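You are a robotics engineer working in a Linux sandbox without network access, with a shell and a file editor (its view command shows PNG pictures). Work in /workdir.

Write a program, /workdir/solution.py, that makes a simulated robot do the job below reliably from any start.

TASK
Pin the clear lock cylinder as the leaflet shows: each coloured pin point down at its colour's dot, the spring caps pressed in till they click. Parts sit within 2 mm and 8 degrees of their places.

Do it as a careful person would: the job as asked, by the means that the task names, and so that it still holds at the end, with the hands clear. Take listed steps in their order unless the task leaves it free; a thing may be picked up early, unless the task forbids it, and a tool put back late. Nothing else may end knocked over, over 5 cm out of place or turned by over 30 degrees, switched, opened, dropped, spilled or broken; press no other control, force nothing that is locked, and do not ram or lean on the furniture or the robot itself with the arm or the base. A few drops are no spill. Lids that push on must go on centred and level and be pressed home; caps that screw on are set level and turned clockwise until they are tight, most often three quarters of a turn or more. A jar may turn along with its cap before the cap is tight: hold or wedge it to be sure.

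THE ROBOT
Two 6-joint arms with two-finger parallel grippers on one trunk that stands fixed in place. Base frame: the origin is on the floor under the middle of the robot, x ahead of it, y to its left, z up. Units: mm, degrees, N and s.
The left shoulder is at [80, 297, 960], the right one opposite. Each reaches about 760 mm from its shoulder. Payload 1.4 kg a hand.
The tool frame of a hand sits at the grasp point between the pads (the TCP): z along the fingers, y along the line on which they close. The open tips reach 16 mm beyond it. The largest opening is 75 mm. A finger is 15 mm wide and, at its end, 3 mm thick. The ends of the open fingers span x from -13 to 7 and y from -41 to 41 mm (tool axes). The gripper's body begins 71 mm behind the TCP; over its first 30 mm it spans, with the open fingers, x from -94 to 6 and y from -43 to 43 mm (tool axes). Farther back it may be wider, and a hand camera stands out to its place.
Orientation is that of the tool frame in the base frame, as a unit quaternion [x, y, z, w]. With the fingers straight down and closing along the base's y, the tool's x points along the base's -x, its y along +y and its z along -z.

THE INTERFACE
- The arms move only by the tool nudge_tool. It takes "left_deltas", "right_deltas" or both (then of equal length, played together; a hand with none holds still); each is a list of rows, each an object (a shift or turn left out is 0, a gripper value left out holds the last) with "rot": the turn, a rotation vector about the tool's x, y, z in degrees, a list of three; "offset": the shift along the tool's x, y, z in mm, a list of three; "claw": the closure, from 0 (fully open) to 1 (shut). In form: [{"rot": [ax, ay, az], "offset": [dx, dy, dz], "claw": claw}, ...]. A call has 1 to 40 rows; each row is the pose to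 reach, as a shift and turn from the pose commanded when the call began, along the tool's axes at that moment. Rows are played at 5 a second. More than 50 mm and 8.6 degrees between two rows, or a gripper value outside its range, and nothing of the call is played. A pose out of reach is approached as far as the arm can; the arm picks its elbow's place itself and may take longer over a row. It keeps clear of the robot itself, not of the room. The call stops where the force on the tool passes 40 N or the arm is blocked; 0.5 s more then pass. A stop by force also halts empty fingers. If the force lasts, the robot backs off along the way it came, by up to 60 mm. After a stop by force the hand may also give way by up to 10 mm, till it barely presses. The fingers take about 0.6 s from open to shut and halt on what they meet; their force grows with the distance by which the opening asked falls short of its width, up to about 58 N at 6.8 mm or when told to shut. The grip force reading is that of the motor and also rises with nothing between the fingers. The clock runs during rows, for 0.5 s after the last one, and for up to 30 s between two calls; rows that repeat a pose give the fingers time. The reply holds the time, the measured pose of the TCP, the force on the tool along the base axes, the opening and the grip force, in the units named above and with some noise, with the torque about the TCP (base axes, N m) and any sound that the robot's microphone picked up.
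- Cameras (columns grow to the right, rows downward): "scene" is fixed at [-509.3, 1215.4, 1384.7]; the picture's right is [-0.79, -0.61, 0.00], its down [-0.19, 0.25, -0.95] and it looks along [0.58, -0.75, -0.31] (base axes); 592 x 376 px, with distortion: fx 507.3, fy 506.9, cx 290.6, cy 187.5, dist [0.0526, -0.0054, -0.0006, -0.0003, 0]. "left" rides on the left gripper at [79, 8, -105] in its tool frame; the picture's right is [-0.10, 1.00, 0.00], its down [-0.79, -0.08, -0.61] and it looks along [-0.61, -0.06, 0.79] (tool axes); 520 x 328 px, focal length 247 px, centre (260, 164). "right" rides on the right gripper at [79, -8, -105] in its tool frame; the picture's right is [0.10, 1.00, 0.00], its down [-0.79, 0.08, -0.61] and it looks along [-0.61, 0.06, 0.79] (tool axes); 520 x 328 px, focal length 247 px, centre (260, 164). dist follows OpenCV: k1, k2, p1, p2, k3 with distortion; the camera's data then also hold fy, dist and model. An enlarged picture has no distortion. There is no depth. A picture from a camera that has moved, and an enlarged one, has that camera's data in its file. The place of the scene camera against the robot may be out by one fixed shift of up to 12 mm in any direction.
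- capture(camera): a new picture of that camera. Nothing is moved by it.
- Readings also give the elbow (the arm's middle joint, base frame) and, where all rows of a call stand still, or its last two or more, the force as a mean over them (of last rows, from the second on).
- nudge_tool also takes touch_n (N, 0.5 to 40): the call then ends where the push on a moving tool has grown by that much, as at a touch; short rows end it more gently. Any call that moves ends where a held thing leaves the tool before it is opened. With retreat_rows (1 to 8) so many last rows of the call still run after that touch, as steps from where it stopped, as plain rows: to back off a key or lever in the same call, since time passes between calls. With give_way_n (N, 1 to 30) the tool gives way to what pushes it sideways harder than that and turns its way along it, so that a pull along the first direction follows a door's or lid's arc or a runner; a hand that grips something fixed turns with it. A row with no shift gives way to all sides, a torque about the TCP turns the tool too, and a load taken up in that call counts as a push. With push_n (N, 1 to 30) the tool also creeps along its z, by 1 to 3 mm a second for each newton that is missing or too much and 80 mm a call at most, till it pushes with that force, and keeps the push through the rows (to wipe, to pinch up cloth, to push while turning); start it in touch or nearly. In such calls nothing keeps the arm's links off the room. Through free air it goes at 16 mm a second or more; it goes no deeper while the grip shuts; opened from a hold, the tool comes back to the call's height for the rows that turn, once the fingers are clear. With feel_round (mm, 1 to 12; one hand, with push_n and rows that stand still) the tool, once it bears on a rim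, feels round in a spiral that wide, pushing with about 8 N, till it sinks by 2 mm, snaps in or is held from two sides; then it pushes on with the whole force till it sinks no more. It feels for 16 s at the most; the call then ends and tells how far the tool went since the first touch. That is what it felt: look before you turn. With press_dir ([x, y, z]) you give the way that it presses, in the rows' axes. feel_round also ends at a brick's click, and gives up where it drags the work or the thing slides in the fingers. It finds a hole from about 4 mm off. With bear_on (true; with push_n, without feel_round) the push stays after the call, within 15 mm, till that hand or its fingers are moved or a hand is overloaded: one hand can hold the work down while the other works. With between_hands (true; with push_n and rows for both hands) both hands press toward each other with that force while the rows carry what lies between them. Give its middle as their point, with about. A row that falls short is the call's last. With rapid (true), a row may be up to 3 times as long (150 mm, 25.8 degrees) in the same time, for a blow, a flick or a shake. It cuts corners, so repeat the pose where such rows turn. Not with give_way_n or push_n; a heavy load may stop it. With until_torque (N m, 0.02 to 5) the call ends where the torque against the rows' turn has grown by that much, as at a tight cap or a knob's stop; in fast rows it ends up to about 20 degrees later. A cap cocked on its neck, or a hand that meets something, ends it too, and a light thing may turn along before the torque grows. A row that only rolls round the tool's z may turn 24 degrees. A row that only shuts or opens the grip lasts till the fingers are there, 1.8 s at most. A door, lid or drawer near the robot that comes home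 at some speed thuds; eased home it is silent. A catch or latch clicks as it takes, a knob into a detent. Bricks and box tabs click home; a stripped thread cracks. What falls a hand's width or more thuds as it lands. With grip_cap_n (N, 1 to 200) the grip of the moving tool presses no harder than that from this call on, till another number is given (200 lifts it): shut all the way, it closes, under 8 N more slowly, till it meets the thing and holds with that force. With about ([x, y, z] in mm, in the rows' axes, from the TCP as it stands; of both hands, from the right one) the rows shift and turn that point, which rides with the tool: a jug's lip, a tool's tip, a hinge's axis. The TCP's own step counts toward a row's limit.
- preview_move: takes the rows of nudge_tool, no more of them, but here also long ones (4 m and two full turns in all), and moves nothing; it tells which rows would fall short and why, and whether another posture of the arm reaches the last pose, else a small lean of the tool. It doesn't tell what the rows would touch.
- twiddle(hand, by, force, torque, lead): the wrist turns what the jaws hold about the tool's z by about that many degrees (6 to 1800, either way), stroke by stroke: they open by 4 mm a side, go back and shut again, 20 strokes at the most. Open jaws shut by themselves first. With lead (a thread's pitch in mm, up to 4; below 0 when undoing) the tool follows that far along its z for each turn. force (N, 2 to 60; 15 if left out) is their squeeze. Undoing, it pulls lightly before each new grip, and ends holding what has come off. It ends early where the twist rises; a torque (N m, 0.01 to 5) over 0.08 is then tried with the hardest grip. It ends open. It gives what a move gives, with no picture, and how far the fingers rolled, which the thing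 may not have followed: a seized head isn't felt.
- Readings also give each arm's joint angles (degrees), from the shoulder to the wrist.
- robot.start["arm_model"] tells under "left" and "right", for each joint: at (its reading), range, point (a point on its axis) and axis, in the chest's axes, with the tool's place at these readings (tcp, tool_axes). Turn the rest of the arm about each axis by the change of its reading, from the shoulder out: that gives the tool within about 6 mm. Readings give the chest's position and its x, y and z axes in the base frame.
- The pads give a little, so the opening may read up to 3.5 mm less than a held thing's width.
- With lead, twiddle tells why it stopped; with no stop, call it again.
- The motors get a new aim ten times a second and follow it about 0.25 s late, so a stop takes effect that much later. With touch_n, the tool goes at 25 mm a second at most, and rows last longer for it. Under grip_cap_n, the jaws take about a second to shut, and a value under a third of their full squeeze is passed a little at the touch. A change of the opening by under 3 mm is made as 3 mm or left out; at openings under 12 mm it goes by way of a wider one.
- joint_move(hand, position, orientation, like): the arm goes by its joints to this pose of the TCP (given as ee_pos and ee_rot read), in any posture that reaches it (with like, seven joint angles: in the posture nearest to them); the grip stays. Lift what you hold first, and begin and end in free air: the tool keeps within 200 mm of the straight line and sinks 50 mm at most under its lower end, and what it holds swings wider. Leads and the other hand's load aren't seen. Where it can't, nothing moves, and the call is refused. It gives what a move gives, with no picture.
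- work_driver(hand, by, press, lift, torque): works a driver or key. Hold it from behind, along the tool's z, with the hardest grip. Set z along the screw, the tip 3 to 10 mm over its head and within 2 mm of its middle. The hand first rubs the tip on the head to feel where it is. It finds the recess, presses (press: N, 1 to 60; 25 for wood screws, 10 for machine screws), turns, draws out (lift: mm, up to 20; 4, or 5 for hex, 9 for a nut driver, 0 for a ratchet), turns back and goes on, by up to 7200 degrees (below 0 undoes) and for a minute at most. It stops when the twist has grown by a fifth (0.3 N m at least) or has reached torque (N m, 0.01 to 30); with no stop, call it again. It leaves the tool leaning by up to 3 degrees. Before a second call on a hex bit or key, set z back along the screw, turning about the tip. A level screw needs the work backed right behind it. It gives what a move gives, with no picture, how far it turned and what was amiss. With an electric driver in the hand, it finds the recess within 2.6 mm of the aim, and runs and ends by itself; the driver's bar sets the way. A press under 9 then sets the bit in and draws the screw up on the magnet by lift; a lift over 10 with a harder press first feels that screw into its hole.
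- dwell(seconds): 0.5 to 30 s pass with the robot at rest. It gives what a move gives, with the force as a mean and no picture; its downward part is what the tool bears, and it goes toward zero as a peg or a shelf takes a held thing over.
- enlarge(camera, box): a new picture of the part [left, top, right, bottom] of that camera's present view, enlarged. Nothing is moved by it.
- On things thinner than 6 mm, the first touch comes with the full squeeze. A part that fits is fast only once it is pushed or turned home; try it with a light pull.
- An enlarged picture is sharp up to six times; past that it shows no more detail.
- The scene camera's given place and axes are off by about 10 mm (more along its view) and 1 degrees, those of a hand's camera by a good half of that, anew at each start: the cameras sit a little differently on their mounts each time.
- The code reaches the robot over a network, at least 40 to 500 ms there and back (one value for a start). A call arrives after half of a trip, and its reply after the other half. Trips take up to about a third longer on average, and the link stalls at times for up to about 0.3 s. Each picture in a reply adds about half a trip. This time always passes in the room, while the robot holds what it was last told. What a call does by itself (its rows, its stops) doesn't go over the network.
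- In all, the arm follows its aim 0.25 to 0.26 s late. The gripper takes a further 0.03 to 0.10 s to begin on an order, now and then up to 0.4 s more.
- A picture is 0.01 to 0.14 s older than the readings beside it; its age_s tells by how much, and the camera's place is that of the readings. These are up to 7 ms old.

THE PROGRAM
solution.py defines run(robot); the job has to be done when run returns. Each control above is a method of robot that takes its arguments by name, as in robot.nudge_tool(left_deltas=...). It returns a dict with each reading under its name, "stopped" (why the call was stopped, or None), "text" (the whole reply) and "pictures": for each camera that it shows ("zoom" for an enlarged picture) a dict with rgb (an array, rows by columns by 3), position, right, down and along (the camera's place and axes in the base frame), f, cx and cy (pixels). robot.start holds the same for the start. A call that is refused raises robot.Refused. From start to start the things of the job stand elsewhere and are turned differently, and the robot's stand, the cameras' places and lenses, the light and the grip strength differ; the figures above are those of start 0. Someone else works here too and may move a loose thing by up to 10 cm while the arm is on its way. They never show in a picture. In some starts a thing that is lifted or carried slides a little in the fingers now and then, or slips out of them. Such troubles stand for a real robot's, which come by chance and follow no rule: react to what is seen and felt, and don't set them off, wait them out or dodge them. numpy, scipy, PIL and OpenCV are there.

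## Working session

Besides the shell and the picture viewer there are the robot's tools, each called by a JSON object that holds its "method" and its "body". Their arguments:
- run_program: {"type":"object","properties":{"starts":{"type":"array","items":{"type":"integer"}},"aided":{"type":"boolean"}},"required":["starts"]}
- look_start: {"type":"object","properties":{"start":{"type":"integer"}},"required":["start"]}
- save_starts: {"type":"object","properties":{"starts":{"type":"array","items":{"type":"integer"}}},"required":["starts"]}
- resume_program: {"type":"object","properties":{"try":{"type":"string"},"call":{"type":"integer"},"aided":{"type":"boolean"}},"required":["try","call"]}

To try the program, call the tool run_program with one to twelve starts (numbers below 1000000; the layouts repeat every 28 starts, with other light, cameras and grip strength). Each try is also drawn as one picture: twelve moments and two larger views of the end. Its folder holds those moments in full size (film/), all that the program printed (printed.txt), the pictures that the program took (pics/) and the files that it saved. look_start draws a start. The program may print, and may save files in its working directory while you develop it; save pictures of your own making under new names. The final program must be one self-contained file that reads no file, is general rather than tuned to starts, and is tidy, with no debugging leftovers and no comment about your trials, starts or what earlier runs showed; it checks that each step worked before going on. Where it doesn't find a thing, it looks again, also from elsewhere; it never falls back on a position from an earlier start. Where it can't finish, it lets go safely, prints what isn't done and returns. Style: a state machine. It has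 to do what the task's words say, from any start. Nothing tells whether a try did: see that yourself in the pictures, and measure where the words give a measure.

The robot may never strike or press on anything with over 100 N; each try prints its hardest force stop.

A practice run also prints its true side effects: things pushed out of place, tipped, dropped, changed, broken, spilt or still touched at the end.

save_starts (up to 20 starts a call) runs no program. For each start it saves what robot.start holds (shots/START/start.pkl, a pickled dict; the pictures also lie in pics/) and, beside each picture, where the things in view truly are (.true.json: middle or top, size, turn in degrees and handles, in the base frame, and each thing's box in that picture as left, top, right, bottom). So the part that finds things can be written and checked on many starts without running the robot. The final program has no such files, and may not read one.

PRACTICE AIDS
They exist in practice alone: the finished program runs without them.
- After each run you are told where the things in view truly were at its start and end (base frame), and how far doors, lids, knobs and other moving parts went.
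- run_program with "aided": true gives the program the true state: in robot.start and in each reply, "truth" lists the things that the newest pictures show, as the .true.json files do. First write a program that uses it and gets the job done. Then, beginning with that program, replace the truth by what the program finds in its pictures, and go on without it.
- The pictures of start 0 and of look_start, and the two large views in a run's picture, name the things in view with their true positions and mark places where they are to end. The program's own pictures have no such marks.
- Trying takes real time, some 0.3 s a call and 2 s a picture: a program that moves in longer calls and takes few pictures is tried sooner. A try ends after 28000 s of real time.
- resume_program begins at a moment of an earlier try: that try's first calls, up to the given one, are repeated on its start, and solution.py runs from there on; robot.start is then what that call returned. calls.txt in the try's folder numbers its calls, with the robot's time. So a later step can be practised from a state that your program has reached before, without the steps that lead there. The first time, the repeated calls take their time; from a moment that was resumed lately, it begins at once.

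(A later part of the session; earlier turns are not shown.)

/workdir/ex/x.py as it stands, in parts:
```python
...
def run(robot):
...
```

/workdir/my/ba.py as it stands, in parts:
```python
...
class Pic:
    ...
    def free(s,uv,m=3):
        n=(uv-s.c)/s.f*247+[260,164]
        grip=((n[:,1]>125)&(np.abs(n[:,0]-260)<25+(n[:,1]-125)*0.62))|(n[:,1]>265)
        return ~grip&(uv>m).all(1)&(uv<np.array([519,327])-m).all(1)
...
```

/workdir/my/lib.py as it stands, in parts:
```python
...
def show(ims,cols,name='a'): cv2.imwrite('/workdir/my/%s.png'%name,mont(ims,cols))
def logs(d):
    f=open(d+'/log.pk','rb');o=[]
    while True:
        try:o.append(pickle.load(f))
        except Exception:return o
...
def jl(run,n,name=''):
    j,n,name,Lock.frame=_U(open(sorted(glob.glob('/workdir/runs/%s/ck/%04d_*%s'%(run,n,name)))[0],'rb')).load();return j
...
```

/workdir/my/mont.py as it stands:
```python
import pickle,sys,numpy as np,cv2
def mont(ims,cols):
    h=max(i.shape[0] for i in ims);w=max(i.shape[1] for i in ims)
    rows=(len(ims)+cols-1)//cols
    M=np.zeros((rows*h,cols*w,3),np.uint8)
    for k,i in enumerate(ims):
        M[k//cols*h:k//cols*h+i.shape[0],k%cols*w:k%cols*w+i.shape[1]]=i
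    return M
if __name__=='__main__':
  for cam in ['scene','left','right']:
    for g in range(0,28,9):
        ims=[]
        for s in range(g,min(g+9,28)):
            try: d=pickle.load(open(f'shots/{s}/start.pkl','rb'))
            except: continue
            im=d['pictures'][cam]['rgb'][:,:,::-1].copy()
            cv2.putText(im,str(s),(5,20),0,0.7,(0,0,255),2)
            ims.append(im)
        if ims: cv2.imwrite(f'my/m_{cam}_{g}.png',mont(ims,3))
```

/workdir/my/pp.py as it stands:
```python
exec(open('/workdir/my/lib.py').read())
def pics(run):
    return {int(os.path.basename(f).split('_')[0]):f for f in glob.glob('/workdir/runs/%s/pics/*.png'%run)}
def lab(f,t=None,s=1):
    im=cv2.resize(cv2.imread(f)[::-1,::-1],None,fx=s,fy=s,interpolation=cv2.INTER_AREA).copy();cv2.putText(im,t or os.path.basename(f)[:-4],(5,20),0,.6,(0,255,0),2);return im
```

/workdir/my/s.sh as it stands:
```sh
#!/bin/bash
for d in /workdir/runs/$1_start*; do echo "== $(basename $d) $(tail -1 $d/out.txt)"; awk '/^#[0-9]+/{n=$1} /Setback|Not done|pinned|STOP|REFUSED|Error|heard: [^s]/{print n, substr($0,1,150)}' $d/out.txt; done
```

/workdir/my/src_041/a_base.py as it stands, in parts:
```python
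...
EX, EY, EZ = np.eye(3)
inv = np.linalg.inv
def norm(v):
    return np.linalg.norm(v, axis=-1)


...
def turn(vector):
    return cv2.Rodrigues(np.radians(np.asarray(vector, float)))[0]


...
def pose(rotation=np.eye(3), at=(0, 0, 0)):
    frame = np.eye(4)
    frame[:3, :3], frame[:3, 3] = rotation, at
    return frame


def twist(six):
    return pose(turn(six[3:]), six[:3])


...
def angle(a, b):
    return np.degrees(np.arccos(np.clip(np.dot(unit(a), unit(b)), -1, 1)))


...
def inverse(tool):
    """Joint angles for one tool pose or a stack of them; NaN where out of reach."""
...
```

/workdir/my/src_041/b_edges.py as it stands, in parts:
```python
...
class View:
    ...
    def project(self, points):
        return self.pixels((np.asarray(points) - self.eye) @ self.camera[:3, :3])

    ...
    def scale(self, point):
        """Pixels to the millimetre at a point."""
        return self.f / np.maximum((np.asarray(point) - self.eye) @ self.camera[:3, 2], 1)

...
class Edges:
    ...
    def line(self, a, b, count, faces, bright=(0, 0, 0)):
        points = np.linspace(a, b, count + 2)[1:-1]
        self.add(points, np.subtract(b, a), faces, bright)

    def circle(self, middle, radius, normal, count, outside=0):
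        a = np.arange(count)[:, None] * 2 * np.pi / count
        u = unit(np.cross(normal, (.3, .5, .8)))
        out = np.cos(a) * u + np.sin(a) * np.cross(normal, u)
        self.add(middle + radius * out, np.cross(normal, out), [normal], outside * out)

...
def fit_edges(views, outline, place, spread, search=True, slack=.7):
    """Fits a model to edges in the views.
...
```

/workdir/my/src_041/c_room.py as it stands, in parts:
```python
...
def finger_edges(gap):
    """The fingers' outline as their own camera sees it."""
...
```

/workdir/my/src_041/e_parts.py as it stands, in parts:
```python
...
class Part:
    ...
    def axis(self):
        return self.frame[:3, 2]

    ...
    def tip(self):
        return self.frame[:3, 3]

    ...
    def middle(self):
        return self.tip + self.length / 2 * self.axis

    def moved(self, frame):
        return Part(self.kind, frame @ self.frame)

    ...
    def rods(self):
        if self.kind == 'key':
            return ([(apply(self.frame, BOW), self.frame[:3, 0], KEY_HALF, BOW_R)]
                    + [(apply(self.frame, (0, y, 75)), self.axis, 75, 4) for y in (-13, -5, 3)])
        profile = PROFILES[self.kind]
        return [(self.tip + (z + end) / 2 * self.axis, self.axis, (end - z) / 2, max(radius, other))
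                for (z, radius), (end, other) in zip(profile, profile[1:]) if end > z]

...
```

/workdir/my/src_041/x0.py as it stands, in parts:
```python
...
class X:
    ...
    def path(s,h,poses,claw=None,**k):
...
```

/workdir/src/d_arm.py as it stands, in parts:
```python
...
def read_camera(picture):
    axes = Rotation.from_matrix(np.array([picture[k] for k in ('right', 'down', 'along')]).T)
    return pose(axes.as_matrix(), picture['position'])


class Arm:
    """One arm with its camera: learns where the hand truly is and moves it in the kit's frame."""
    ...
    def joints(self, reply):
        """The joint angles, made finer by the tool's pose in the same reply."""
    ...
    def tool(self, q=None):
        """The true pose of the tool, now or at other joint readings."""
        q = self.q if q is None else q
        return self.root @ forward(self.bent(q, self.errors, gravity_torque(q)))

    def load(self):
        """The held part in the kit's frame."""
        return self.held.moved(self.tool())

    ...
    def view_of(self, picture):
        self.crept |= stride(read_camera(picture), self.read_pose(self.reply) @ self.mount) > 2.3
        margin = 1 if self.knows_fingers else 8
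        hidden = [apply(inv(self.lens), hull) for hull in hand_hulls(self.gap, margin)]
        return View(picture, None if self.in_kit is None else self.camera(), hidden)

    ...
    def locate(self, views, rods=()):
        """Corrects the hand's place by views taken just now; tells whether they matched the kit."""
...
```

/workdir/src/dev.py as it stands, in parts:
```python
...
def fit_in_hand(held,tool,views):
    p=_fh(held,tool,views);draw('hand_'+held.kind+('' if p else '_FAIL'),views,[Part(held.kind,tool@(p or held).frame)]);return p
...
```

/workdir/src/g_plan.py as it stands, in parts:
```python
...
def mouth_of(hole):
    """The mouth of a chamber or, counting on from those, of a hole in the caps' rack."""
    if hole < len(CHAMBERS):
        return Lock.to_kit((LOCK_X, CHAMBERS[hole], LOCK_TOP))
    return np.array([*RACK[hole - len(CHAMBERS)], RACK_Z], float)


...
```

```bash
cd /workdir && export OMP_NUM_THREADS=1 OPENBLAS_NUM_THREADS=1; my/s.sh 043; grep "left mount" runs/043_start1018/out.txt | sed -n '1p;5p;9p;13p;17p'; grep -A8 "== drop_in" runs/043_start1018/out.txt | grep -v "grip\|pad\|choose\|PLAN\|mount" | tail -42 | cut -c1-100; grep "fit.*driver(" runs/043_start1018/out.txt | cut -c1-120; ls runs/042_start1018/pics | grep png | sort -n | head -30 | tr '\n' ' '; cat runs/042_start1018/pics/508_zoom.json
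```

```text
== 043_start1018 calls 487 real 799 cpu 92
#486 Not done: chamber 1 lacks its spring cap; chamber 2 lacks its spring cap; chamber 3 lacks its spring cap; chamber 4 lacks its spring cap; chamber 5 la
#133 left mount [-5.22  1.65  4.1  -0.17  0.09 -0.24] zero [ 0.03  0.32  0.15  6.83  2.07 -0.55]
#243 left mount [-5.14  1.7   4.45 -0.12  0.07 -0.23] zero [ 0.04  0.33  0.11  6.85  2.04 -0.58]
#331 left mount [-5.19  1.74  4.71 -0.07  0.06 -0.21] zero [ 0.09  0.21 -0.44  7.    2.06 -0.62]
#414 left mount [-5.23  1.67  4.65 -0.07  0.05 -0.22] zero [ 0.11  0.39 -0.6   7.1   2.06 -0.59]
--
#366 == drop_in t=674
#367     glide tip [ -7.2  84.2 133.6] [ 0.1 -0.1] F [5.7, -3.1, 1.6] gap 10.4
#370     trim tip [ -3.6  84.9 136.4] [-0.7  0. ] F [-1.5, 1.0, -0.5] gap 10.4
#371     glide tip [ -3.7  84.3 122.9] [-0.1  0.2] F [-3.2, 0.7, 0.3] gap 10.4
#372     glide tip [ -3.   84.1 122.5] [-0.3  0.2] F [2.7, -2.0, 0.8] gap 10.4
--
#386 == drop_in t=704
#387     glide tip [ -4.6  62.8 133.3] [0.1 0.1] F [5.2, -1.1, 1.5] gap 10.1
#389     trim tip [ -4.7  64.9 134.8] [ 0.2 -0. ] F [2.8, -1.8, 0.1] gap 10.1
#390     glide tip [ -3.1  64.9 127.7] [-0.3  0.1] F [3.5, -1.4, 0.6] gap 10.1
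#391     lean tip [ -2.3  64.8 122.9] [-0.1  0.1] F [-3.9, 0.8, -0.8] gap 10.1
#392     glide tip [ -3.   65.6 122.5] [-0.4  0.2] F [3.6, -1.9, 0.2] gap 10.4
--
#406 == drop_in t=736
#407     glide tip [ -5.5  48.1 135.1] [ 0.3 -0.3] F [4.3, -2.3, 1.4] gap 10.4
#409     trim tip [ -6.   49.4 134. ] [ 0.3 -0.7] F [-3.4, 1.2, -1.2] gap 10.4
#410     glide tip [ -4.6  48.2 129.5] [-0.2 -0. ] F [3.7, -2.5, 1.1] gap 10.4
#411     lean tip [ -4.1  47.4 123.9] [ 0.1 -0.1] F [-1.9, -0.1, 0.5] gap 10.4
#412     glide tip [ -4.5  47.8 122.4] [0.2 0.1] F [2.9, -2.5, 0.0] gap 10.4
--
#429 == drop_in t=774
#430     glide tip [ -7.3  29.8 134.3] [ 0.5 -0.4] F [1.2, -2.4, -0.3] gap 10.4
#433     trim tip [ -5.5  30.9 133.8] [ 0.4 -0.1] F [-1.9, -0.4, -1.6] gap 10.4
#434     glide tip [ -5.4  31.7 130.6] [ 0.3 -0.1] F [1.4, -1.8, 1.1] gap 10.4
#435     lean tip [ -6.9  32.4 124.1] [ 0.7 -0.1] F [-0.3, 0.9, -1.0] gap 10.4
#436     glide tip [ -5.8  32.  121.8] [ 0.2 -0. ] F [2.0, -1.0, -0.3] gap 10.4
--
#448 == drop_in t=805
#449     glide tip [ -7.5  11.7 133.6] [0.2 0. ] F [3.5, -2.1, 0.5] gap 10.4
#451     trim tip [ -5.5  13.4 134.3] [-0.2 -0.4] F [-1.7, 0.5, -1.1] gap 10.4
#452     glide tip [ -6.   13.7 128.9] [ 0.3 -0.2] F [0.9, -1.0, 1.4] gap 10.4
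#453     lean tip [ -6.8  14.  122.5] [ 0.5 -0.3] F [-1.5, 1.0, 0.0] gap 10.4
#454     glide tip [ -5.6  14.1 123.3] [ 0.2 -0.3] F [1.6, -1.9, 0.2] gap 10.4
--
#469 == drop_in t=839
#470     glide tip [ -4.6  -8.4 135.5] [-0.5 -0. ] F [5.5, -3.2, 0.5] gap 10.4
#473     trim tip [ -5.5  -4.7 135.8] [-0.1 -0.4] F [-0.6, 0.1, -0.6] gap 10.4
#474     glide tip [ -4.4  -5.6 129.7] [-0.2 -0. ] F [3.3, -2.0, 1.1] gap 10.4
#475     lean tip [ -5.   -5.5 122.9] [ 0.2 -0.2] F [-3.4, 2.9, -0.3] gap 10.4
#476     glide tip [ -4.6  -5.7 123. ] [ 0.2 -0. ] F [2.7, -2.3, 1.5] gap 10.4
#478 == inspect t=856
#356   fit 0.95 (0.95 1) driver(13.7,392.9,10.1 h-10 t0) d [ 0.7 -0.2  0.1] [0. 0. 0.]
#366   fit 0.98 (0.98 1) driver(0.7,-0.3,16.6 h179 t175) d [-0.6 -0.3  0.3] [-0.  -0.1 -0. ]
#377   fit 0.87 (0.87 1) driver(0.2,247.0,21.1 h-41 t0) d [ 0.  -0.   0.2] [0.1 0.1 0. ]
#386   fit 0.87 (0.87 1) driver(0.7,-0.3,15.4 h178 t175) d [-1.  -0.3 -0.3] [-0.1  0.  -0. ]
#397   fit 0.91 (0.91 1) driver(-21.4,185.7,21.1 h-99 t0) d [ 0.5 -0.2  0.2] [ 0.  -0.1  0. ]
#406   fit 0.97 (0.97 1) driver(3.1,-0.4,16.5 h-178 t170) d [ 0.1 -0.4  0.4] [ 0.2 -0.1  0. ]
#417   fit 0.9 (0.90 1) driver(115.8,380.5,9.9 h-61 t0) d [ 0.6 -0.7  0. ] [ 0. -0.  0.]
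#429   fit 0.9 (0.90 1) driver(3.7,-0.3,18.6 h-178 t155) d [-1.3 -0.3  0.8] [0.6 0.  0. ]
#441   fit 0.87 (0.87 1) driver(83.0,185.0,21.1 h-70 t0) d [-0.1  0.1  0. ] [ 0.  -0.1  0. ]
#448   fit 0.83 (0.83 1) driver(4.1,-0.3,17.3 h-178 t155) d [-0.  -0.3  1. ] [ 0.5 -0.1 -0. ]
#459   fit 0.91 (0.91 1) driver(54.1,240.0,21.1 h6 t0) d [-0.1 -0.1  0. ] [ 0.   0.1 -0. ]
#469   fit 0.95 (0.95 1) driver(0.6,-0.3,16.4 h-175 t166) d [-1.4 -0.3 -0.1] [ 1.1 -0.4 -0. ]
000_left.png 000_right.png 000_scene.png 008_left.png 010_left.png 013_left.png 015_left.png 018_left.png 020_left.png 023_left.png 025_left.png 028_zoom.png 030_zoom.png 035_right.png 037_right.png 040_right.png 042_right.png 045_right.png 047_right.png 050_right.png 052_right.png 055_right.png 057_zoom.png 059_zoom.png 064_zoom.png 065_zoom.png 066_zoom.png 067_zoom.png 070_zoom.png 071_zoom.png {"position": [403.1, 176.3, 993.6], "right": [0.451, 0.892, -0.0305], "down": [0.5984, -0.2768, 0.7519], "along": [0.6622, -0.3573, -0.6586], "f": 1139.8, "cx": 227.7, "cy": 267.9, "age_s": 0.029}
```

```bash
cd /workdir && export OMP_NUM_THREADS=1 OPENBLAS_NUM_THREADS=1; cat > my/t.py <<'EOF'
exec(open('/workdir/my/pp.py').read())
j=jl('043_start1018',366,'drop_in');a=j.arm;held0=a.held
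def setpic(f,gap):
    p=json.load(open(f[:-3]+'json'));p['rgb']=cv2.imread(f)[:,:,::-1].copy()
    a.q=inverse(inv(a.shoulder)@read_camera(p)@inv(a.mount));a.gap=gap;a.lag=np.zeros(6)
    a.errors[a.REST]=0;a.spread[a.REST,:]=0;a.spread[:,a.REST]=0;a.spread[a.REST,a.REST]=np.diag(a.DOUBT[a.REST]**2)*4
    return p
for run in('042_start1018','043_start1018'):
    N=pics(run);K=[k for k in sorted(N) if 'zoom' in N[k]][:2];V=[]
    for k,g in zip(K,(75,20)):
        v=a.view_of(setpic(N[k],g));v.free[:]=1;v.gap=g;V.append(v)
    for s in (np.diag(a.DOUBT[a.MOUNT]**2),):
        x,info,sh=fit_edges(V,lambda eye,x,view:finger_edges(view.gap),lambda x,view:inv(a.mount@twist(a.errors[a.MOUNT]+x)),s/4);print(run,K,a.errors[a.MOUNT]+x,sh)
N=pics('042_start1018');K=sorted(N)
for k in K:
    if 370<k<700 and 'left' in N[k] and k+1 in N and k+2 in N and 'zoom' in N[k+2]:
        P=[setpic(N[k+i],10.3) for i in range(3)];V=[a.view_of(p) for p in P]
        a.held=held0
        ok=a.locate(V[:2],j.rods()+a.load().rods())
        f=fit_in_hand(held0,a.tool(),[a.view_of(P[2])])
        if f is not None:
            f=fit_in_hand(f,a.tool(),[a.view_of(P[2])]) or f
            print(k,ok,'held',f.middle.round(1),round(angle(f.axis,EZ)),'tip',f.moved(a.tool()).tip.round(1),np.degrees(f.moved(a.tool()).axis[:2]).round(1),a.q.round())
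        else: print(k,ok,None,a.tool()[:3,3].round())
EOF
python3 my/t.py
```

```text
042_start1018 [28, 30] [-4.71  2.47  3.99  0.3  -0.   -0.07] 0.8793620291956568
043_start1018 [28, 30] [-4.62  2.65  4.08  0.41 -0.03 -0.03] 0.8590841864539499
388 True held [-0.2 -0.4 17.9] 168 tip [ -8.2  33.4 140.7] [ 1.7 -2.3] [-27.  45.  55.  64.  -1.  -6.]
401 True held [ 0.1 -0.3 18.2] 173 tip [ -7.6  33.2 131.6] [-3.7  1.5] [-27.  43.  62.  58.  -2.  -6.]
413 True held [ 1.3 -0.5 15.8] 178 tip [ -8.4  32.5 132.9] [-8.7  4.5] [-27.  42.  63.  56.  -2.  -6.]
439 True held [ 8.2 -0.4 20.8] 156 tip [ -8.7  70.3 143.3] [-0.6  0.5] [-23.  24.  89.  35.  -1.  -2.]
463 True held [ 7.1 -0.3 19.1] 161 tip [ -8.   51.7 142.3] [-5.2  1.8] [-26.  26.  86.  36.  -0.  -5.]
477 True None [-76.  12. 187.]
493 True held [ 0.2 -0.3 15.8] 176 tip [-12.1  83.7 142.6] [ 0.7 -0.5] [-21.  46.  54.  69.  -3.  -1.]
506 True held [ 0.2 -0.4 15.7] 176 tip [-10.8  87.1 133.9] [ 0.5 -0.1] [-21.  46.  57.  67.  -3.   0.]
518 True held [ 0.2 -0.4 15.7] 176 tip [-11.6  87.7 133.8] [ 0.6 -0.3] [-21.  46.  57.  67.  -3.   0.]
531 True held [ 0.2 -0.4 15.7] 176 tip [ -8.8  86.7 134.6] [ 0.3 -0.2] [-21.  46.  55.  67.  -3.   0.]
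543 True held [ 0.1 -0.4 15.7] 176 tip [-10.   87.6 133.8] [ 0.6 -0.2] [-21.  47.  55.  68.  -3.  -0.]
553 True held [ 0.1 -0.4 15.6] 177 tip [-12.   88.7 133.6] [ 0.1 -0.1] [-21.  45.  57.  67.  -3.   0.]
566 True held [ 0.1 -0.4 15.6] 177 tip [ -7.3  86.5 132.7] [ 0.6 -0.3] [-21.  48.  53.  69.  -3.  -0.]
592 True held [-0.4 -0.3 15.5] 175 tip [-10.7  87.  140.4] [ 1.  -1.1] [-19.  44.  59.  68.   0. -37.]
605 True held [-0.4 -0.3 15.4] 175 tip [ -9.4  86.6 133.3] [ 0.5 -0.1] [-18.  43.  61.  65.  -0. -38.]
617 True held [-0.3 -0.3 15.3] 175 tip [-11.6  87.1 134.1] [ 0.4 -0. ] [-18.  42.  62.  65.  -0. -38.]
629 True held [-0.3 -0.3 15.4] 175 tip [ -8.7  87.2 133.4] [ 0.6 -0.3] [-18.  44.  60.  66.   0. -38.]
642 True held [-0.4 -0.3 15.4] 175 tip [ -9.6  86.7 134. ] [0.7 0.1] [-18.  43.  62.  65.  -0. -38.]
653 True held [-0.4 -0.3 15.4] 175 tip [-13.2  88.1 134. ] [ 0.5 -0.4] [-18.  42.  63.  64.   0. -38.]
681 True held [-1.1 -0.5 14.6] 174 tip [-10.8  68.3 141.8] [1.8 0.6] [-23.  47.  52.  69.  -3.  -3.]
693 True held [-1.2 -0.4 14.7] 175 tip [ -9.5  68.2 133.4] [-0.2  1. ] [-23.  45.  59.  64.  -3.  -2.]
```

```bash
cd /workdir && export OMP_NUM_THREADS=1 OPENBLAS_NUM_THREADS=1; cat > my/t.py <<'EOF'
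exec(open('/workdir/my/pp.py').read())
j=jl('043_start1018',366,'drop_in');a=j.arm;held0=a.held
def setpic(f,gap):
    p=json.load(open(f[:-3]+'json'));p['rgb']=cv2.imread(f)[:,:,::-1].copy()
    a.q=inverse(inv(a.shoulder)@read_camera(p)@inv(a.mount));a.gap=gap;a.lag=np.zeros(6)
    a.errors[a.REST]=0;a.spread[a.REST,:]=0;a.spread[:,a.REST]=0;a.spread[a.REST,a.REST]=np.diag(a.DOUBT[a.REST]**2)*4
    return p
for run,lo,hi in(('043_start1018',360,500),('042_start1018',480,1700)):
  N=pics(run);K=sorted(N);c=0
  for k in K:
    if lo<k<hi and 'left' in N[k] and k+1 in N and k+2 in N and 'zoom' in N[k+2]:
        c+=1
        if k>600 and c%3: continue
        P=[setpic(N[k+i],10.3) for i in range(3)];V=[a.view_of(p) for p in P]
        a.held=held0
        ok=a.locate(V[:2],j.rods()+a.load().rods())
        f=fit_in_hand(held0,a.tool(),[a.view_of(P[2])])
        if f is not None:
            f=fit_in_hand(f,a.tool(),[a.view_of(P[2])]) or f;F=f.moved(a.tool());V=[a.view_of(p) for p in P]
            h=min(range(6),key=lambda h:norm(mouth_of(h)-F.tip));o=[]
            for v,pt,span in((V[1],mouth_of(h),70),(V[2],F.middle,40)):
                o.append(np.r_[(v.project(pt)-v.size/2+.5)/v.scale(pt),v.f*span/328-v.f/v.scale(pt)].round(1))
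            print(k,'held',f.middle.round(1),round(angle(f.axis,EZ)),'tip',h,(F.tip-mouth_of(h)).round(1),'hole',o[0],'part',o[1],a.q.round())
EOF
python3 my/t.py
```

```text
363 held [ 7.6 -0.4 21.4] 158 tip 1 [-1.9 -0.1  8.2] hole [0.  0.2 0.2] part [ -0.3  -3.8 -37.4] [-23.  24.  91.  32.  -1.  -3.]
381 held [ 6.4 -0.3 19.8] 161 tip 2 [-0.4 -1.6 16.6] hole [-0.1 -0.3 -0.6] part [ -0.1  -2.3 -23.3] [-26.  26.  86.  36.  -0.  -6.]
408 held [ 0.8 -0.3 16.4] 175 tip 0 [ 1.8 -4.7 21.8] hole [ 1.  -1.5 -1.4] part [ 0.1  0.6 -0.3] [-21.  46.  52.  70.  -3.  -2.]
428 held [ 0.5 -0.3 15.6] 175 tip 1 [-2.8 -3.7 16.4] hole [ 0.6  5.5 -1.6] part [-0.1  1.1 -1.1] [-23.  50.  46.  72.  -3.  -3.]
449 held [ 2.9 -0.4 16.8] 170 tip 2 [-2.1  0.2 12. ] hole [1.1 3.7 0. ] part [-0.4  0.1 -0.5] [-25.  45.  54.  64.  -2.  -5.]
473 held [ 4.3 -0.3 17.6] 155 tip 3 [ 0.7 -1.7 13.2] hole [ 1.  -0.5 -0.8] part [ 0.2  0.7 -0.3] [-28.  30.  82.  37.   1.  -8.]
493 held [ 4.4 -0.3 17. ] 155 tip 4 [-0.3  0.5  9.1] hole [-0.4  0.2 -1.3] part [-0.1 -0.1 -1. ] [-29.  32.  80.  38.  -3.   1.]
493 held [ 0.2 -0.4 15.8] 176 tip 0 [-7.3 -1.4 12.1] hole [ 1.4  4.4 -1.1] part [-0.1  0.7 -1.4] [-21.  46.  54.  69.  -3.  -1.]
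506 held [ 0.2 -0.4 15.8] 176 tip 0 [-6.2  1.8  3.8] hole [-0.1  1.  -1.2] part [ 0.2  0.1 -0.8] [-21.  46.  57.  67.  -3.   0.]
518 held [ 0.2 -0.4 15.8] 176 tip 0 [-6.9  2.3  3.7] hole [ 0.4  1.2 -0.5] part [ 0.1  0.1 -0.8] [-21.  46.  57.  67.  -3.   0.]
531 held [ 0.2 -0.4 15.7] 176 tip 0 [-4.2  1.3  4.5] hole [ 0.7  1.3 -0.6] part [ 0.2  0.2 -0.7] [-21.  46.  55.  67.  -3.   0.]
543 held [ 0.1 -0.4 15.7] 176 tip 0 [-5.5  2.2  3.7] hole [-0.5  1.  -0.2] part [ 0.1  0.3 -0.8] [-21.  47.  55.  68.  -3.  -0.]
553 held [ 0.1 -0.4 15.7] 177 tip 0 [-7.3  3.3  3.5] hole [ 0.2  0.7 -0.5] part [ 0.1  0.3 -0.8] [-21.  45.  57.  67.  -3.   0.]
566 held [ 0.1 -0.4 15.7] 177 tip 0 [-2.8  1.1  2.6] hole [-0.6  1.8 -0.8] part [ 0.2  0.3 -0.8] [-21.  48.  53.  69.  -3.  -0.]
592 held [-0.4 -0.3 15.5] 175 tip 0 [-6.3  1.8 10.3] hole [-0.8  2.2 -0.5] part [-0.  -0.6 -1.5] [-19.  44.  59.  68.   0. -37.]
605 held [-0.4 -0.3 15.4] 175 tip 0 [-4.8  1.3  3.3] hole [-0.1  0.  -0.4] part [ 0.2  0.3 -0.8] [-18.  43.  61.  65.  -0. -38.]
642 held [-0.4 -0.4 15.4] 175 tip 0 [-4.9  1.4  3.9] hole [-0.   0.8 -0.2] part [ 0.2  0.3 -0.9] [-18.  43.  62.  65.  -0. -38.]
693 held [-1.2 -0.4 14.7] 175 tip 1 [-4.7  0.8  3.3] hole [-0.7  0.7 -1.1] part [-0.   0.5 -2.7] [-23.  45.  59.  64.  -3.  -2.]
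730 held [-1.2 -0.4 14.6] 175 tip 1 [-5.3  2.8  2.2] hole [-0.1  0.5  0.1] part [ 0.3  0.3 -0.8] [-23.  46.  56.  66.  -2.  -3.]
779 held [ 0.7 -0.4 16. ] 175 tip 1 [-5.9  3.1  9. ] hole [2.5 4.2 1.9] part [-0.1 -0.3 -1.3] [-25.  46.  54.  70.  -6.  35.]
816 held [ 0.5 -0.5 15.9] 176 tip 1 [-3.5  1.4  3. ] hole [ 0.8  0.4 -1. ] part [ 0.1  0.4 -0.7] [-25.  47.  55.  68.  -5.  35.]
851 held [ 0.4 -0.5 15.7] 176 tip 1 [-2.2  1.   2.8] hole [ 0.8  1.3 -0.2] part [0.1 0.4 0.1] [-25.  48.  52.  70.  -5.  35.]
901 held [ 1.9 -0.5 16.7] 175 tip 1 [-6.   2.3  2.4] hole [-0.5 -0.1  0. ] part [ 0.3  0.6 -1.1] [-20.  46.  57.  67.   0. -39.]
935 held [ 1.8 -0.5 16.6] 174 tip 1 [-7.5  3.3  4.4] hole [-0.  -0.1 -0.4] part [ 0.3  0.1 -1. ] [-21.  44.  60.  65.   1. -40.]
991 held [-1.7 -0.5 14.1] 179 tip 1 [-3.5  1.4  4.9] hole [-0.5 -0.2 -1.4] part [ 0.3  0.5 -0.7] [-28.  44.  61.  68.  -2.  72.]
1024 held [-2.1 -0.5 14.3] 178 tip 1 [-4.8  1.6  2.7] hole [ 0.3 -0.3 -0.2] part [ 0.3  0.2 -1. ] [-29.  44.  61.  69.  -1.  72.]
1079 held [-1.8 -0.4 14.8] 180 tip 1 [-5.6  0.4 11. ] hole [-1.5  1.4 -0.1] part [-0.2  0.2 -1.1] [-18.  43.  61.  70.  -3. -77.]
1116 held [-1.9 -0.4 14.7] 180 tip 1 [-4.1  1.1  3.8] hole [ 0.1 -0.  -0.6] part [ 0.3  0.3 -1.1] [-18.  42.  63.  67.  -3. -77.]
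1152 held [-1.9 -0.4 14.6] 180 tip 1 [-2.3  0.5  4.2] hole [-0.1  0.3 -0.6] part [ 0.3  0.4 -1.1] [-18.  43.  63.  68.  -3. -78.]
1229 held [ 0.6 -0.4 15.2] 170 tip 3 [-7.6  2.5 10.5] hole [-0.   2.8 -0.5] part [-0.4 -0.6 -1.9] [-27.  45.  55.  63.  -1.  -6.]
1263 held [ 0.6 -0.4 15.3] 170 tip 3 [-4.6  2.4  3.1] hole [-0.   0.4 -0.2] part [ 0.4  0.1 -0.6] [-27.  45.  57.  61.  -1.  -6.]
1298 held [ 0.6 -0.4 15.1] 170 tip 3 [-3.4  0.5  4.3] hole [ 0.5  0.7 -0.6] part [ 0.4  0.2 -0.4] [-27.  45.  57.  61.  -1.  -6.]
1351 held [ 0.6 -0.4 15.1] 170 tip 3 [-7.2  2.6  3.2] hole [-0.1  0.5 -0.5] part [ 0.4  0.2 -0.5] [-28.  45.  59.  62.  -8.  32.]
1387 held [ 0.6 -0.4 15.2] 171 tip 3 [-9.2  3.9  2.6] hole [-0.2  0.4 -0. ] part [ 0.4  0.2 -0.5] [-28.  45.  58.  63.  -7.  32.]
1436 held [ 0.7 -0.3 15.1] 170 tip 3 [-4.4  2.6  3.6] hole [-0.3 -0.9 -0.4] part [ 0.4  0.2 -0.4] [-26.  45.  58.  64.   4. -45.]
1472 held [ 0.5 -0.3 14.9] 170 tip 3 [-5.  3.  3.] hole [-0.3 -0.1 -0. ] part [ 0.4  0.4 -0.3] [-26.  45.  58.  63.   5. -45.]
1523 held [ 6.5 -0.3 14. ] 125 tip 3 [-3.9  3.2 13.1] hole [-1.1 -1.5  1.9] part [-0.6 -1.4  0.8] [-30.  10. 125. -15.   5.  -6.]
1559 held [ 6.5 -0.3 14. ] 125 tip 3 [-6.7  2.2  3.8] hole [-0.5 -0.7  0.7] part [0.3 0.2 0.5] [-29.  10. 127. -18.   4.  -5.]
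1611 held [ 1.4 -0.3 15.3] 155 tip 4 [-5.3  1.9 13.3] hole [-1.1 -1.5 -0.1] part [-0.5  0.1  0.5] [-29.  29.  84.  35.  -3.   1.]
1689 held [ 0.3 -0.3 14.5] 165 tip 5 [-7.5  3.   3.2] hole [-0.5  0.1 -0.6] part [ 0.5  0.3 -0.1] [-31.  42.  62.  53.  -3.  -1.]
```

```bash
cd /workdir && export OMP_NUM_THREADS=1 OPENBLAS_NUM_THREADS=1; grep -H "REFUSED\|STOP" runs/0[34]*/out.txt | cut -c6-220 | head -50; cat > my/t.py <<'EOF'
exec(open('/workdir/my/lib.py').read())
for d in sorted(glob.glob('/workdir/runs/03[3-8]_*')+glob.glob('/workdir/runs/041_*')):
    if not os.path.exists(d+'/log.pk'): continue
    L=logs(d)
    if len(L)<300 or 'arm_model' not in L[0][2]: continue
    rp=lambda r,h:pose(Rotation.from_quat(r[h+'_ee_rot']).as_matrix(),r[h+'_ee_pos'])
    C={};S={'left':[],'right':[]};out=[]
    for i,(name,k,r) in enumerate(L):
        if name=='joint_move': C[k['hand']]=pose(Rotation.from_quat(k['orientation']).as_matrix(),k['position']);S[k['hand']].append((i,[]))
        if name=='nudge_tool':
            for h in C:
                if h+'_deltas' in k:
                    w=k[h+'_deltas'][-1];C[h]=C[h]@pose(turn(w['rot']),w['offset'])
                    if norm(w['offset'])>80 and not r['stopped']: S[h][-1][1].append((rp(r,h)-C[h])[:3,3])
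    if max(map(len,S.values()))>1:
        print(os.path.basename(d),[(h[0],i,len(v),np.mean(v,0).round(1).tolist()) for h in S if len(S[h])>1 for i,v in S[h] if len(v)>3])
EOF
python3 my/t.py
```

```text
030_start12/out.txt:#231 STOP None ["left hand out of reach, approached as far as the arm can: row 5 (row 5: the arm would meet the robot's body; short by 5.0 mm and 0.0 degrees)"]
030_start12/out.txt:#233 STOP None ["left hand out of reach, approached as far as the arm can: row 1 (row 1: the arm would meet the robot's body; short by 8.0 mm and 1.0 degrees)"]
030_start12/out.txt:#241 STOP None ["left hand out of reach, approached as far as the arm can: row 4 (row 4: the arm would meet the robot's body; short by 5.0 mm and 0.0 degrees)"]
030_start12/out.txt:#243 STOP None ["left hand out of reach, approached as far as the arm can: row 1 (row 1: the arm would meet the robot's body; short by 9.0 mm and 0.0 degrees)"]
030_start12/out.txt:#251 STOP None ["left hand out of reach, approached as far as the arm can: row 5 (row 5: the arm would meet the robot's body; short by 7.0 mm and 0.0 degrees)"]
030_start12/out.txt:#253 STOP None ["left hand out of reach, approached as far as the arm can: row 1 (row 1: the arm would meet the robot's body; short by 11.0 mm and 1.0 degrees)"]
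030_start12/out.txt:#261 STOP None ["left hand out of reach, approached as far as the arm can: row 4 (row 4: the arm would meet the robot's body; short by 4.0 mm and 0.0 degrees)"]
030_start12/out.txt:#263 STOP None ["left hand out of reach, approached as far as the arm can: row 1 (row 1: the arm would meet the robot's body; short by 9.0 mm and 1.0 degrees)"]
030_start12/out.txt:#271 STOP None ["left hand out of reach, approached as far as the arm can: row 4 (row 4: the arm would meet the robot's body; short by 5.0 mm and 0.0 degrees)"]
030_start12/out.txt:#273 STOP None ["left hand out of reach, approached as far as the arm can: row 1 (row 1: the arm would meet the robot's body; short by 7.0 mm and 0.0 degrees)"]
030_start12/out.txt:#281 STOP None ["left hand out of reach, approached as far as the arm can: row 4 (row 4: the arm would meet the robot's body; short by 4.0 mm and 0.0 degrees)"]
030_start12/out.txt:#283 STOP None ["left hand out of reach, approached as far as the arm can: row 1 (row 1: the arm would meet the robot's body; short by 7.0 mm and 1.0 degrees)"]
032_start18/out.txt:#115 STOP stopped in row 25 (right hand): the held thing left the tool; the commanded pose is now the measured one []
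034_start1/out.txt:#1806 STOP stopped in row 4 (left hand): the held thing left the tool; the commanded pose is now the measured one []
034_start18/out.txt:#1008 STOP None ["left hand out of reach, approached as far as the arm can: row 28 (row 28: the arm would meet the robot's body; short by 4.0 mm and 3.0 degrees)"]
034_start3/out.txt:#962 STOP stopped in row 8 (right hand): the held thing left the tool; the commanded pose is now the measured one []
034_start3/out.txt:#1102 STOP stopped in row 3 (left hand): the force on the tool passed its limit at 40 N (the readings are from after the stop); the commanded pose is now the measured one []
035_start39/out.txt:#116 STOP stopped in row 9 (right hand): the held thing left the tool; the commanded pose is now the measured one []
035_start39/out.txt:#767 STOP stopped in row 6 (right hand): the held thing left the tool; the commanded pose is now the measured one []
035_start44/out.txt:#561 STOP stopped in row 6 (left hand): the held thing left the tool; the commanded pose is now the measured one []
036_start53/out.txt:#191 STOP stopped in row 6 (right hand): the held thing left the tool; the commanded pose is now the measured one []
036_start53/out.txt:#722 STOP stopped in row 6 (left hand): the held thing left the tool; the commanded pose is now the measured one []
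036_start84/out.txt:#567 STOP stopped in row 6 (left hand): the held thing left the tool; the commanded pose is now the measured one []
037_start107/out.txt:#407 STOP stopped in row 8 (left hand): the held thing left the tool; the commanded pose is now the measured one []
037_start107/out.txt:#747 STOP stopped in row 11 (right hand): the held thing left the tool; the commanded pose is now the measured one []
037_start110/out.txt:#154 STOP stopped in row 9 (right hand): the held thing left the tool; the commanded pose is now the measured one []
037_start115/out.txt:#631 STOP stopped in row 8 (right hand): the held thing left the tool; the commanded pose is now the measured one []
037_start115/out.txt:#657 STOP stopped in row 4 (right hand): the held thing left the tool; the commanded pose is now the measured one []
037_start122/out.txt:#136 STOP stopped in row 11 (right hand): the held thing left the tool; the commanded pose is now the measured one []
037_start122/out.txt:#415 STOP stopped in row 14 (left hand): the held thing left the tool; the commanded pose is now the measured one []
037_start122/out.txt:#578 STOP None ["right hand out of reach, approached as far as the arm can: row 4 (row 4: the arm would meet the robot's body; short by 3.0 mm and 0.0 degrees)"]
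038_start121/out.txt:#44 STOP None ["right hand out of reach, approached as far as the arm can: row 1 (row 1: the arm can't take that pose from this posture; short by 0.0 mm and 5.0 degrees)"]
041_start159/out.txt:#654 STOP stopped in row 7 (right hand): the held thing left the tool; the commanded pose is now the measured one []
034_start1 [('l', 1, 71, [0.1, 0.3, 0.0]), ('l', 1807, 13, [2.0, -0.1, 2.3])]
034_start18 [('l', 1, 39, [0.3, 0.6, -1.7]), ('l', 1009, 9, [0.2, 1.8, -4.0])]
034_start3 [('l', 1, 32, [0.6, 1.4, 0.5]), ('r', 3, 51, [0.9, -0.4, 1.1]), ('r', 963, 9, [2.5, -1.0, 0.8])]
035_start39 [('r', 3, 15, [0.3, -0.5, -0.9]), ('r', 117, 28, [0.2, -1.0, -1.2]), ('r', 768, 10, [-0.7, -1.0, -5.3])]
035_start44 [('l', 1, 41, [0.7, 0.7, -0.4]), ('l', 562, 11, [0.8, 0.9, 1.7])]
036_start53 [('l', 1, 41, [-0.9, 0.5, -3.2]), ('r', 3, 16, [-0.0, -1.2, -1.0]), ('r', 192, 7, [0.7, -1.0, -0.4])]
036_start84 [('l', 1, 47, [-0.2, 0.1, -1.2]), ('l', 568, 7, [-0.3, 1.4, -4.0])]
037_start107 [('l', 1, 36, [0.2, 0.4, 0.8]), ('l', 408, 70, [3.9, 3.1, -1.4]), ('r', 3, 22, [0.0, -1.7, -1.2]), ('r', 748, 32, [0.1, -1.8, -1.0])]
037_start110 [('r', 3, 20, [-0.1, -1.1, 0.1]), ('r', 155, 69, [0.1, -1.0, -0.7])]
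037_start115 [('r', 3, 44, [0.3, -0.7, 0.5]), ('r', 632, 4, [-1.6, -0.3, 0.8]), ('r', 658, 10, [1.2, -1.4, 2.7])]
037_start122 [('l', 1, 31, [0.1, 0.7, -0.9]), ('l', 416, 28, [0.3, -0.1, -1.0]), ('r', 3, 11, [0.4, -1.7, 0.4]), ('r', 137, 9, [-1.2, -3.2, -2.5]), ('r', 579, 7, [1.1, 0.1, 1.7])]
038_start121 [('r', 3, 5, [1.9, 1.5, -1.7]), ('r', 45, 21, [0.7, -1.4, 0.1])]
041_start159 [('r', 3, 47, [0.1, -0.1, 0.3]), ('r', 655, 11, [3.8, 0.8, 2.0])]
```

```bash
cd /workdir && export OMP_NUM_THREADS=1 OPENBLAS_NUM_THREADS=1; cat > my/t.py <<'EOF'
exec(open('/workdir/my/lib.py').read())
rp=lambda r,h:pose(Rotation.from_quat(r[h+'_ee_rot']).as_matrix(),r[h+'_ee_pos'])
first=1
for d in sorted(glob.glob('/workdir/runs/03[4-8]_*')+glob.glob('/workdir/runs/04[13]_*')):
    if not os.path.exists(d+'/log.pk'): continue
    L=logs(d)
    if len(L)<300 or 'arm_model' not in L[0][2]: continue
    C={};S={'left':[],'right':[]};out=[]
    for i,(name,k,r) in enumerate(L):
        if name=='joint_move':
            h=k['hand'];C[h]=pose(Rotation.from_quat(k['orientation']).as_matrix(),k['position']);S[h].append((i,[],(rp(r,h)-C[h])[:3,3],r['time']-L[i-1][2]['time']))
            if i>5 and first: print(r['text'][-500:]);first=0
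        if name=='nudge_tool':
            for h in C:
                if h+'_deltas' in k:
                    w=k[h+'_deltas'][-1];C[h]=C[h]@pose(turn(w['rot']),w['offset'])
                    if norm(w['offset'])>80 and not r['stopped']: S[h][-1][1].append((rp(r,h)-C[h])[:3,3])
    for h in S:
        for i,v,m,t in S[h]:
            if len(v)>6 and (i>5 or norm(np.mean(v,0))>2.5 or norm(m)>1): print(os.path.basename(d),h[0],i,len(v),np.mean(v,0).round(1),'moved',m.round(1),round(t,1))
EOF
python3 my/t.py
```

```text
ce: 36.9
left_joint angles: [-6.7, 59.5, 0.0, 55.9, 45.8, 81.3, 72.6]
left_elbow: [306.1, 328.9, 1094.2]
right_ee_pos: [247.8, -489.6, 998.7]
right_ee_rot: [0.382, 0.92, -0.033, 0.083]
right_ft_force: [0.3, 0.3, 0.2]
right_ft_torque: [-0.01, -0.02, -0.03]
right_finger_gap: 0.0
right_grasp_force: 42.0
right_joint angles: [-45.3, -0.8, 0.0, 100.3, 70.3, 89.8, -0.2]
right_elbow: [71.0, -312.1, 1224.1]
chest position: [-0.2, 0.0, 960.0]
chest axes: [[1.0, 0.0, 0.0], [0.0, 1.0, 0.0], [0.0, 0.0, 1.0]]
034_start1 l 1807 13 [ 2.  -0.1  2.3] moved [0.2 0.6 0.1] 0.8
034_start1 r 3 74 [ 0.7 -1.9 -1.7] moved [0. 0. 0.] 0.8
034_start18 l 1009 9 [ 0.2  1.8 -4. ] moved [1.1 0.4 0.2] 0.8
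034_start3 r 963 9 [ 2.5 -1.   0.8] moved [ 0.  -0.3 -0.4] 1.1
035_start36 l 1 38 [-0.3  1.  -2.3] moved [ 0.  -0.1 -0. ] 0.8
035_start39 l 1 40 [-1.4  1.2 -2.8] moved [-0.  -0.1 -0. ] 0.9
035_start39 r 117 28 [ 0.2 -1.  -1.2] moved [-0.1  0.3 -0.6] 1.2
035_start39 r 768 10 [-0.7 -1.  -5.3] moved [-0.2 -0.3 -0.8] 1.1
035_start44 l 562 11 [0.8 0.9 1.7] moved [-0.5 -0.5 -0.7] 0.8
036_start47 l 1 31 [-0.4  0.6  2.5] moved [ 0.1 -0.1 -0. ] 0.8
036_start53 l 1 41 [-0.9  0.5 -3.2] moved [-0. -0. -0.] 0.8
036_start53 r 192 7 [ 0.7 -1.  -0.4] moved [-0.6 -0.9 -2. ] 0.8
036_start84 l 568 7 [-0.3  1.4 -4. ] moved [-0.2 -0.1 -0.6] 0.9
037_start107 l 408 70 [ 3.9  3.1 -1.4] moved [ 0.   0.4 -0. ] 1.0
037_start107 r 748 32 [ 0.1 -1.8 -1. ] moved [-0.3  0.4 -0.3] 1.0
037_start110 l 1 53 [-1.1  0.8 -2.4] moved [ 0.  -0.1  0. ] 1.3
037_start110 r 155 69 [ 0.1 -1.  -0.7] moved [-0.1 -0.5  0.1] 0.9
037_start115 r 658 10 [ 1.2 -1.4  2.7] moved [-0.1 -0.4  0.1] 1.1
037_start122 l 416 28 [ 0.3 -0.1 -1. ] moved [ 0.1 -1.1  2.2] 0.9
037_start122 r 137 9 [-1.2 -3.2 -2.5] moved [ 0.1 -0.4 -0.1] 0.8
037_start122 r 579 7 [1.1 0.1 1.7] moved [ 0.4 -0.1  0.4] 0.8
038_start119 r 3 51 [ 0.6 -0.4  2.8] moved [-0.  0. -0.] 1.1
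038_start121 r 45 21 [ 0.7 -1.4  0.1] moved [-0.4 -0.  -0.2] 0.9
041_start141 l 1 59 [ 1.1 -0.3  4.2] moved [ 0.  -0.   0.1] 1.4
041_start141 r 3 33 [-0.2 -0.6 -2.8] moved [ 0. -0. -0.] 1.1
041_start159 l 1 35 [0.1 1.1 2.6] moved [-0. -0. -0.] 0.8
041_start159 r 655 11 [3.8 0.8 2. ] moved [-0.3  0.6 -0.9] 0.9
041_start160 l 1 40 [1.2 0.6 2.9] moved [ 0.  -0.2 -0. ] 0.8
041_start162 r 3 54 [ 0.3 -0.3  2.7] moved [-0.  0. -0.] 0.9
```

```bash
cd /workdir && export OMP_NUM_THREADS=1 OPENBLAS_NUM_THREADS=1; cat > my/lagt.py <<'EOF'
exec(open('/workdir/my/lib.py').read())
rp=lambda r,h:pose(Rotation.from_quat(r[h+'_ee_rot']).as_matrix(),r[h+'_ee_pos'])
def series(run,h):
    L=logs('/workdir/runs/'+run);a=Arm(type('R',(),dict(start=L[0][2])),h);out=[]
    for i,(name,k,r) in enumerate(L):
        if name=='joint_move' and k['hand']==h: C=pose(Rotation.from_quat(k['orientation']).as_matrix(),k['position']);out.append((i,None))
        if name=='nudge_tool' and h+'_deltas' in k:
            R=[C]+[C@pose(turn(w['rot']),w['offset']) for w in k[h+'_deltas']];C=R[-1];A=inverse(inv(a.shoulder)@np.array(R))
            if len(R)>6 and np.abs(A[-1]-A[0]).max()>8 and not r['stopped']:
                q=a.joints(r);out.append((i,dict(q=q,lag=A[-1]-q,way=A[-1]-A[-4],F=np.array(r[h+'_ft_force']),T=np.array(r[h+'_ft_torque']),gap=r[h+'_finger_gap'])))
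    return out
EOF
cat > my/t.py <<'EOF'
exec(open('/workdir/my/lagt.py').read())
ims=[]
for run,h in(('041_start141','left'),('041_start159','right'),('037_start107','left'),('043_start1018','left'),('035_start39','right')):
    S=series(run,h);n=S[-1][0]
    for jn in range(6):
        im=np.full((150,220,3),255,np.uint8);cv2.line(im,(0,75),(220,75),(200,200,200));cv2.rectangle(im,(0,0),(219,149),(0,0,0));cv2.putText(im,'%s j%d'%(run[9:],jn),(3,12),0,.4,(0,0,0))
        for i,s in S:
            x=int(i/n*215)
            if s is None: cv2.line(im,(x,0),(x,150),(0,200,0))
            elif abs(s['way'][jn])>.5 and s['gap']<40: cv2.circle(im,(x,int(75-50*s['lag'][jn])),2,(0,0,255) if s['way'][jn]>0 else (255,0,0),-1)
        ims.append(im)
show(ims,6)
EOF
python3 my/t.py
```

```text
(no output)
```

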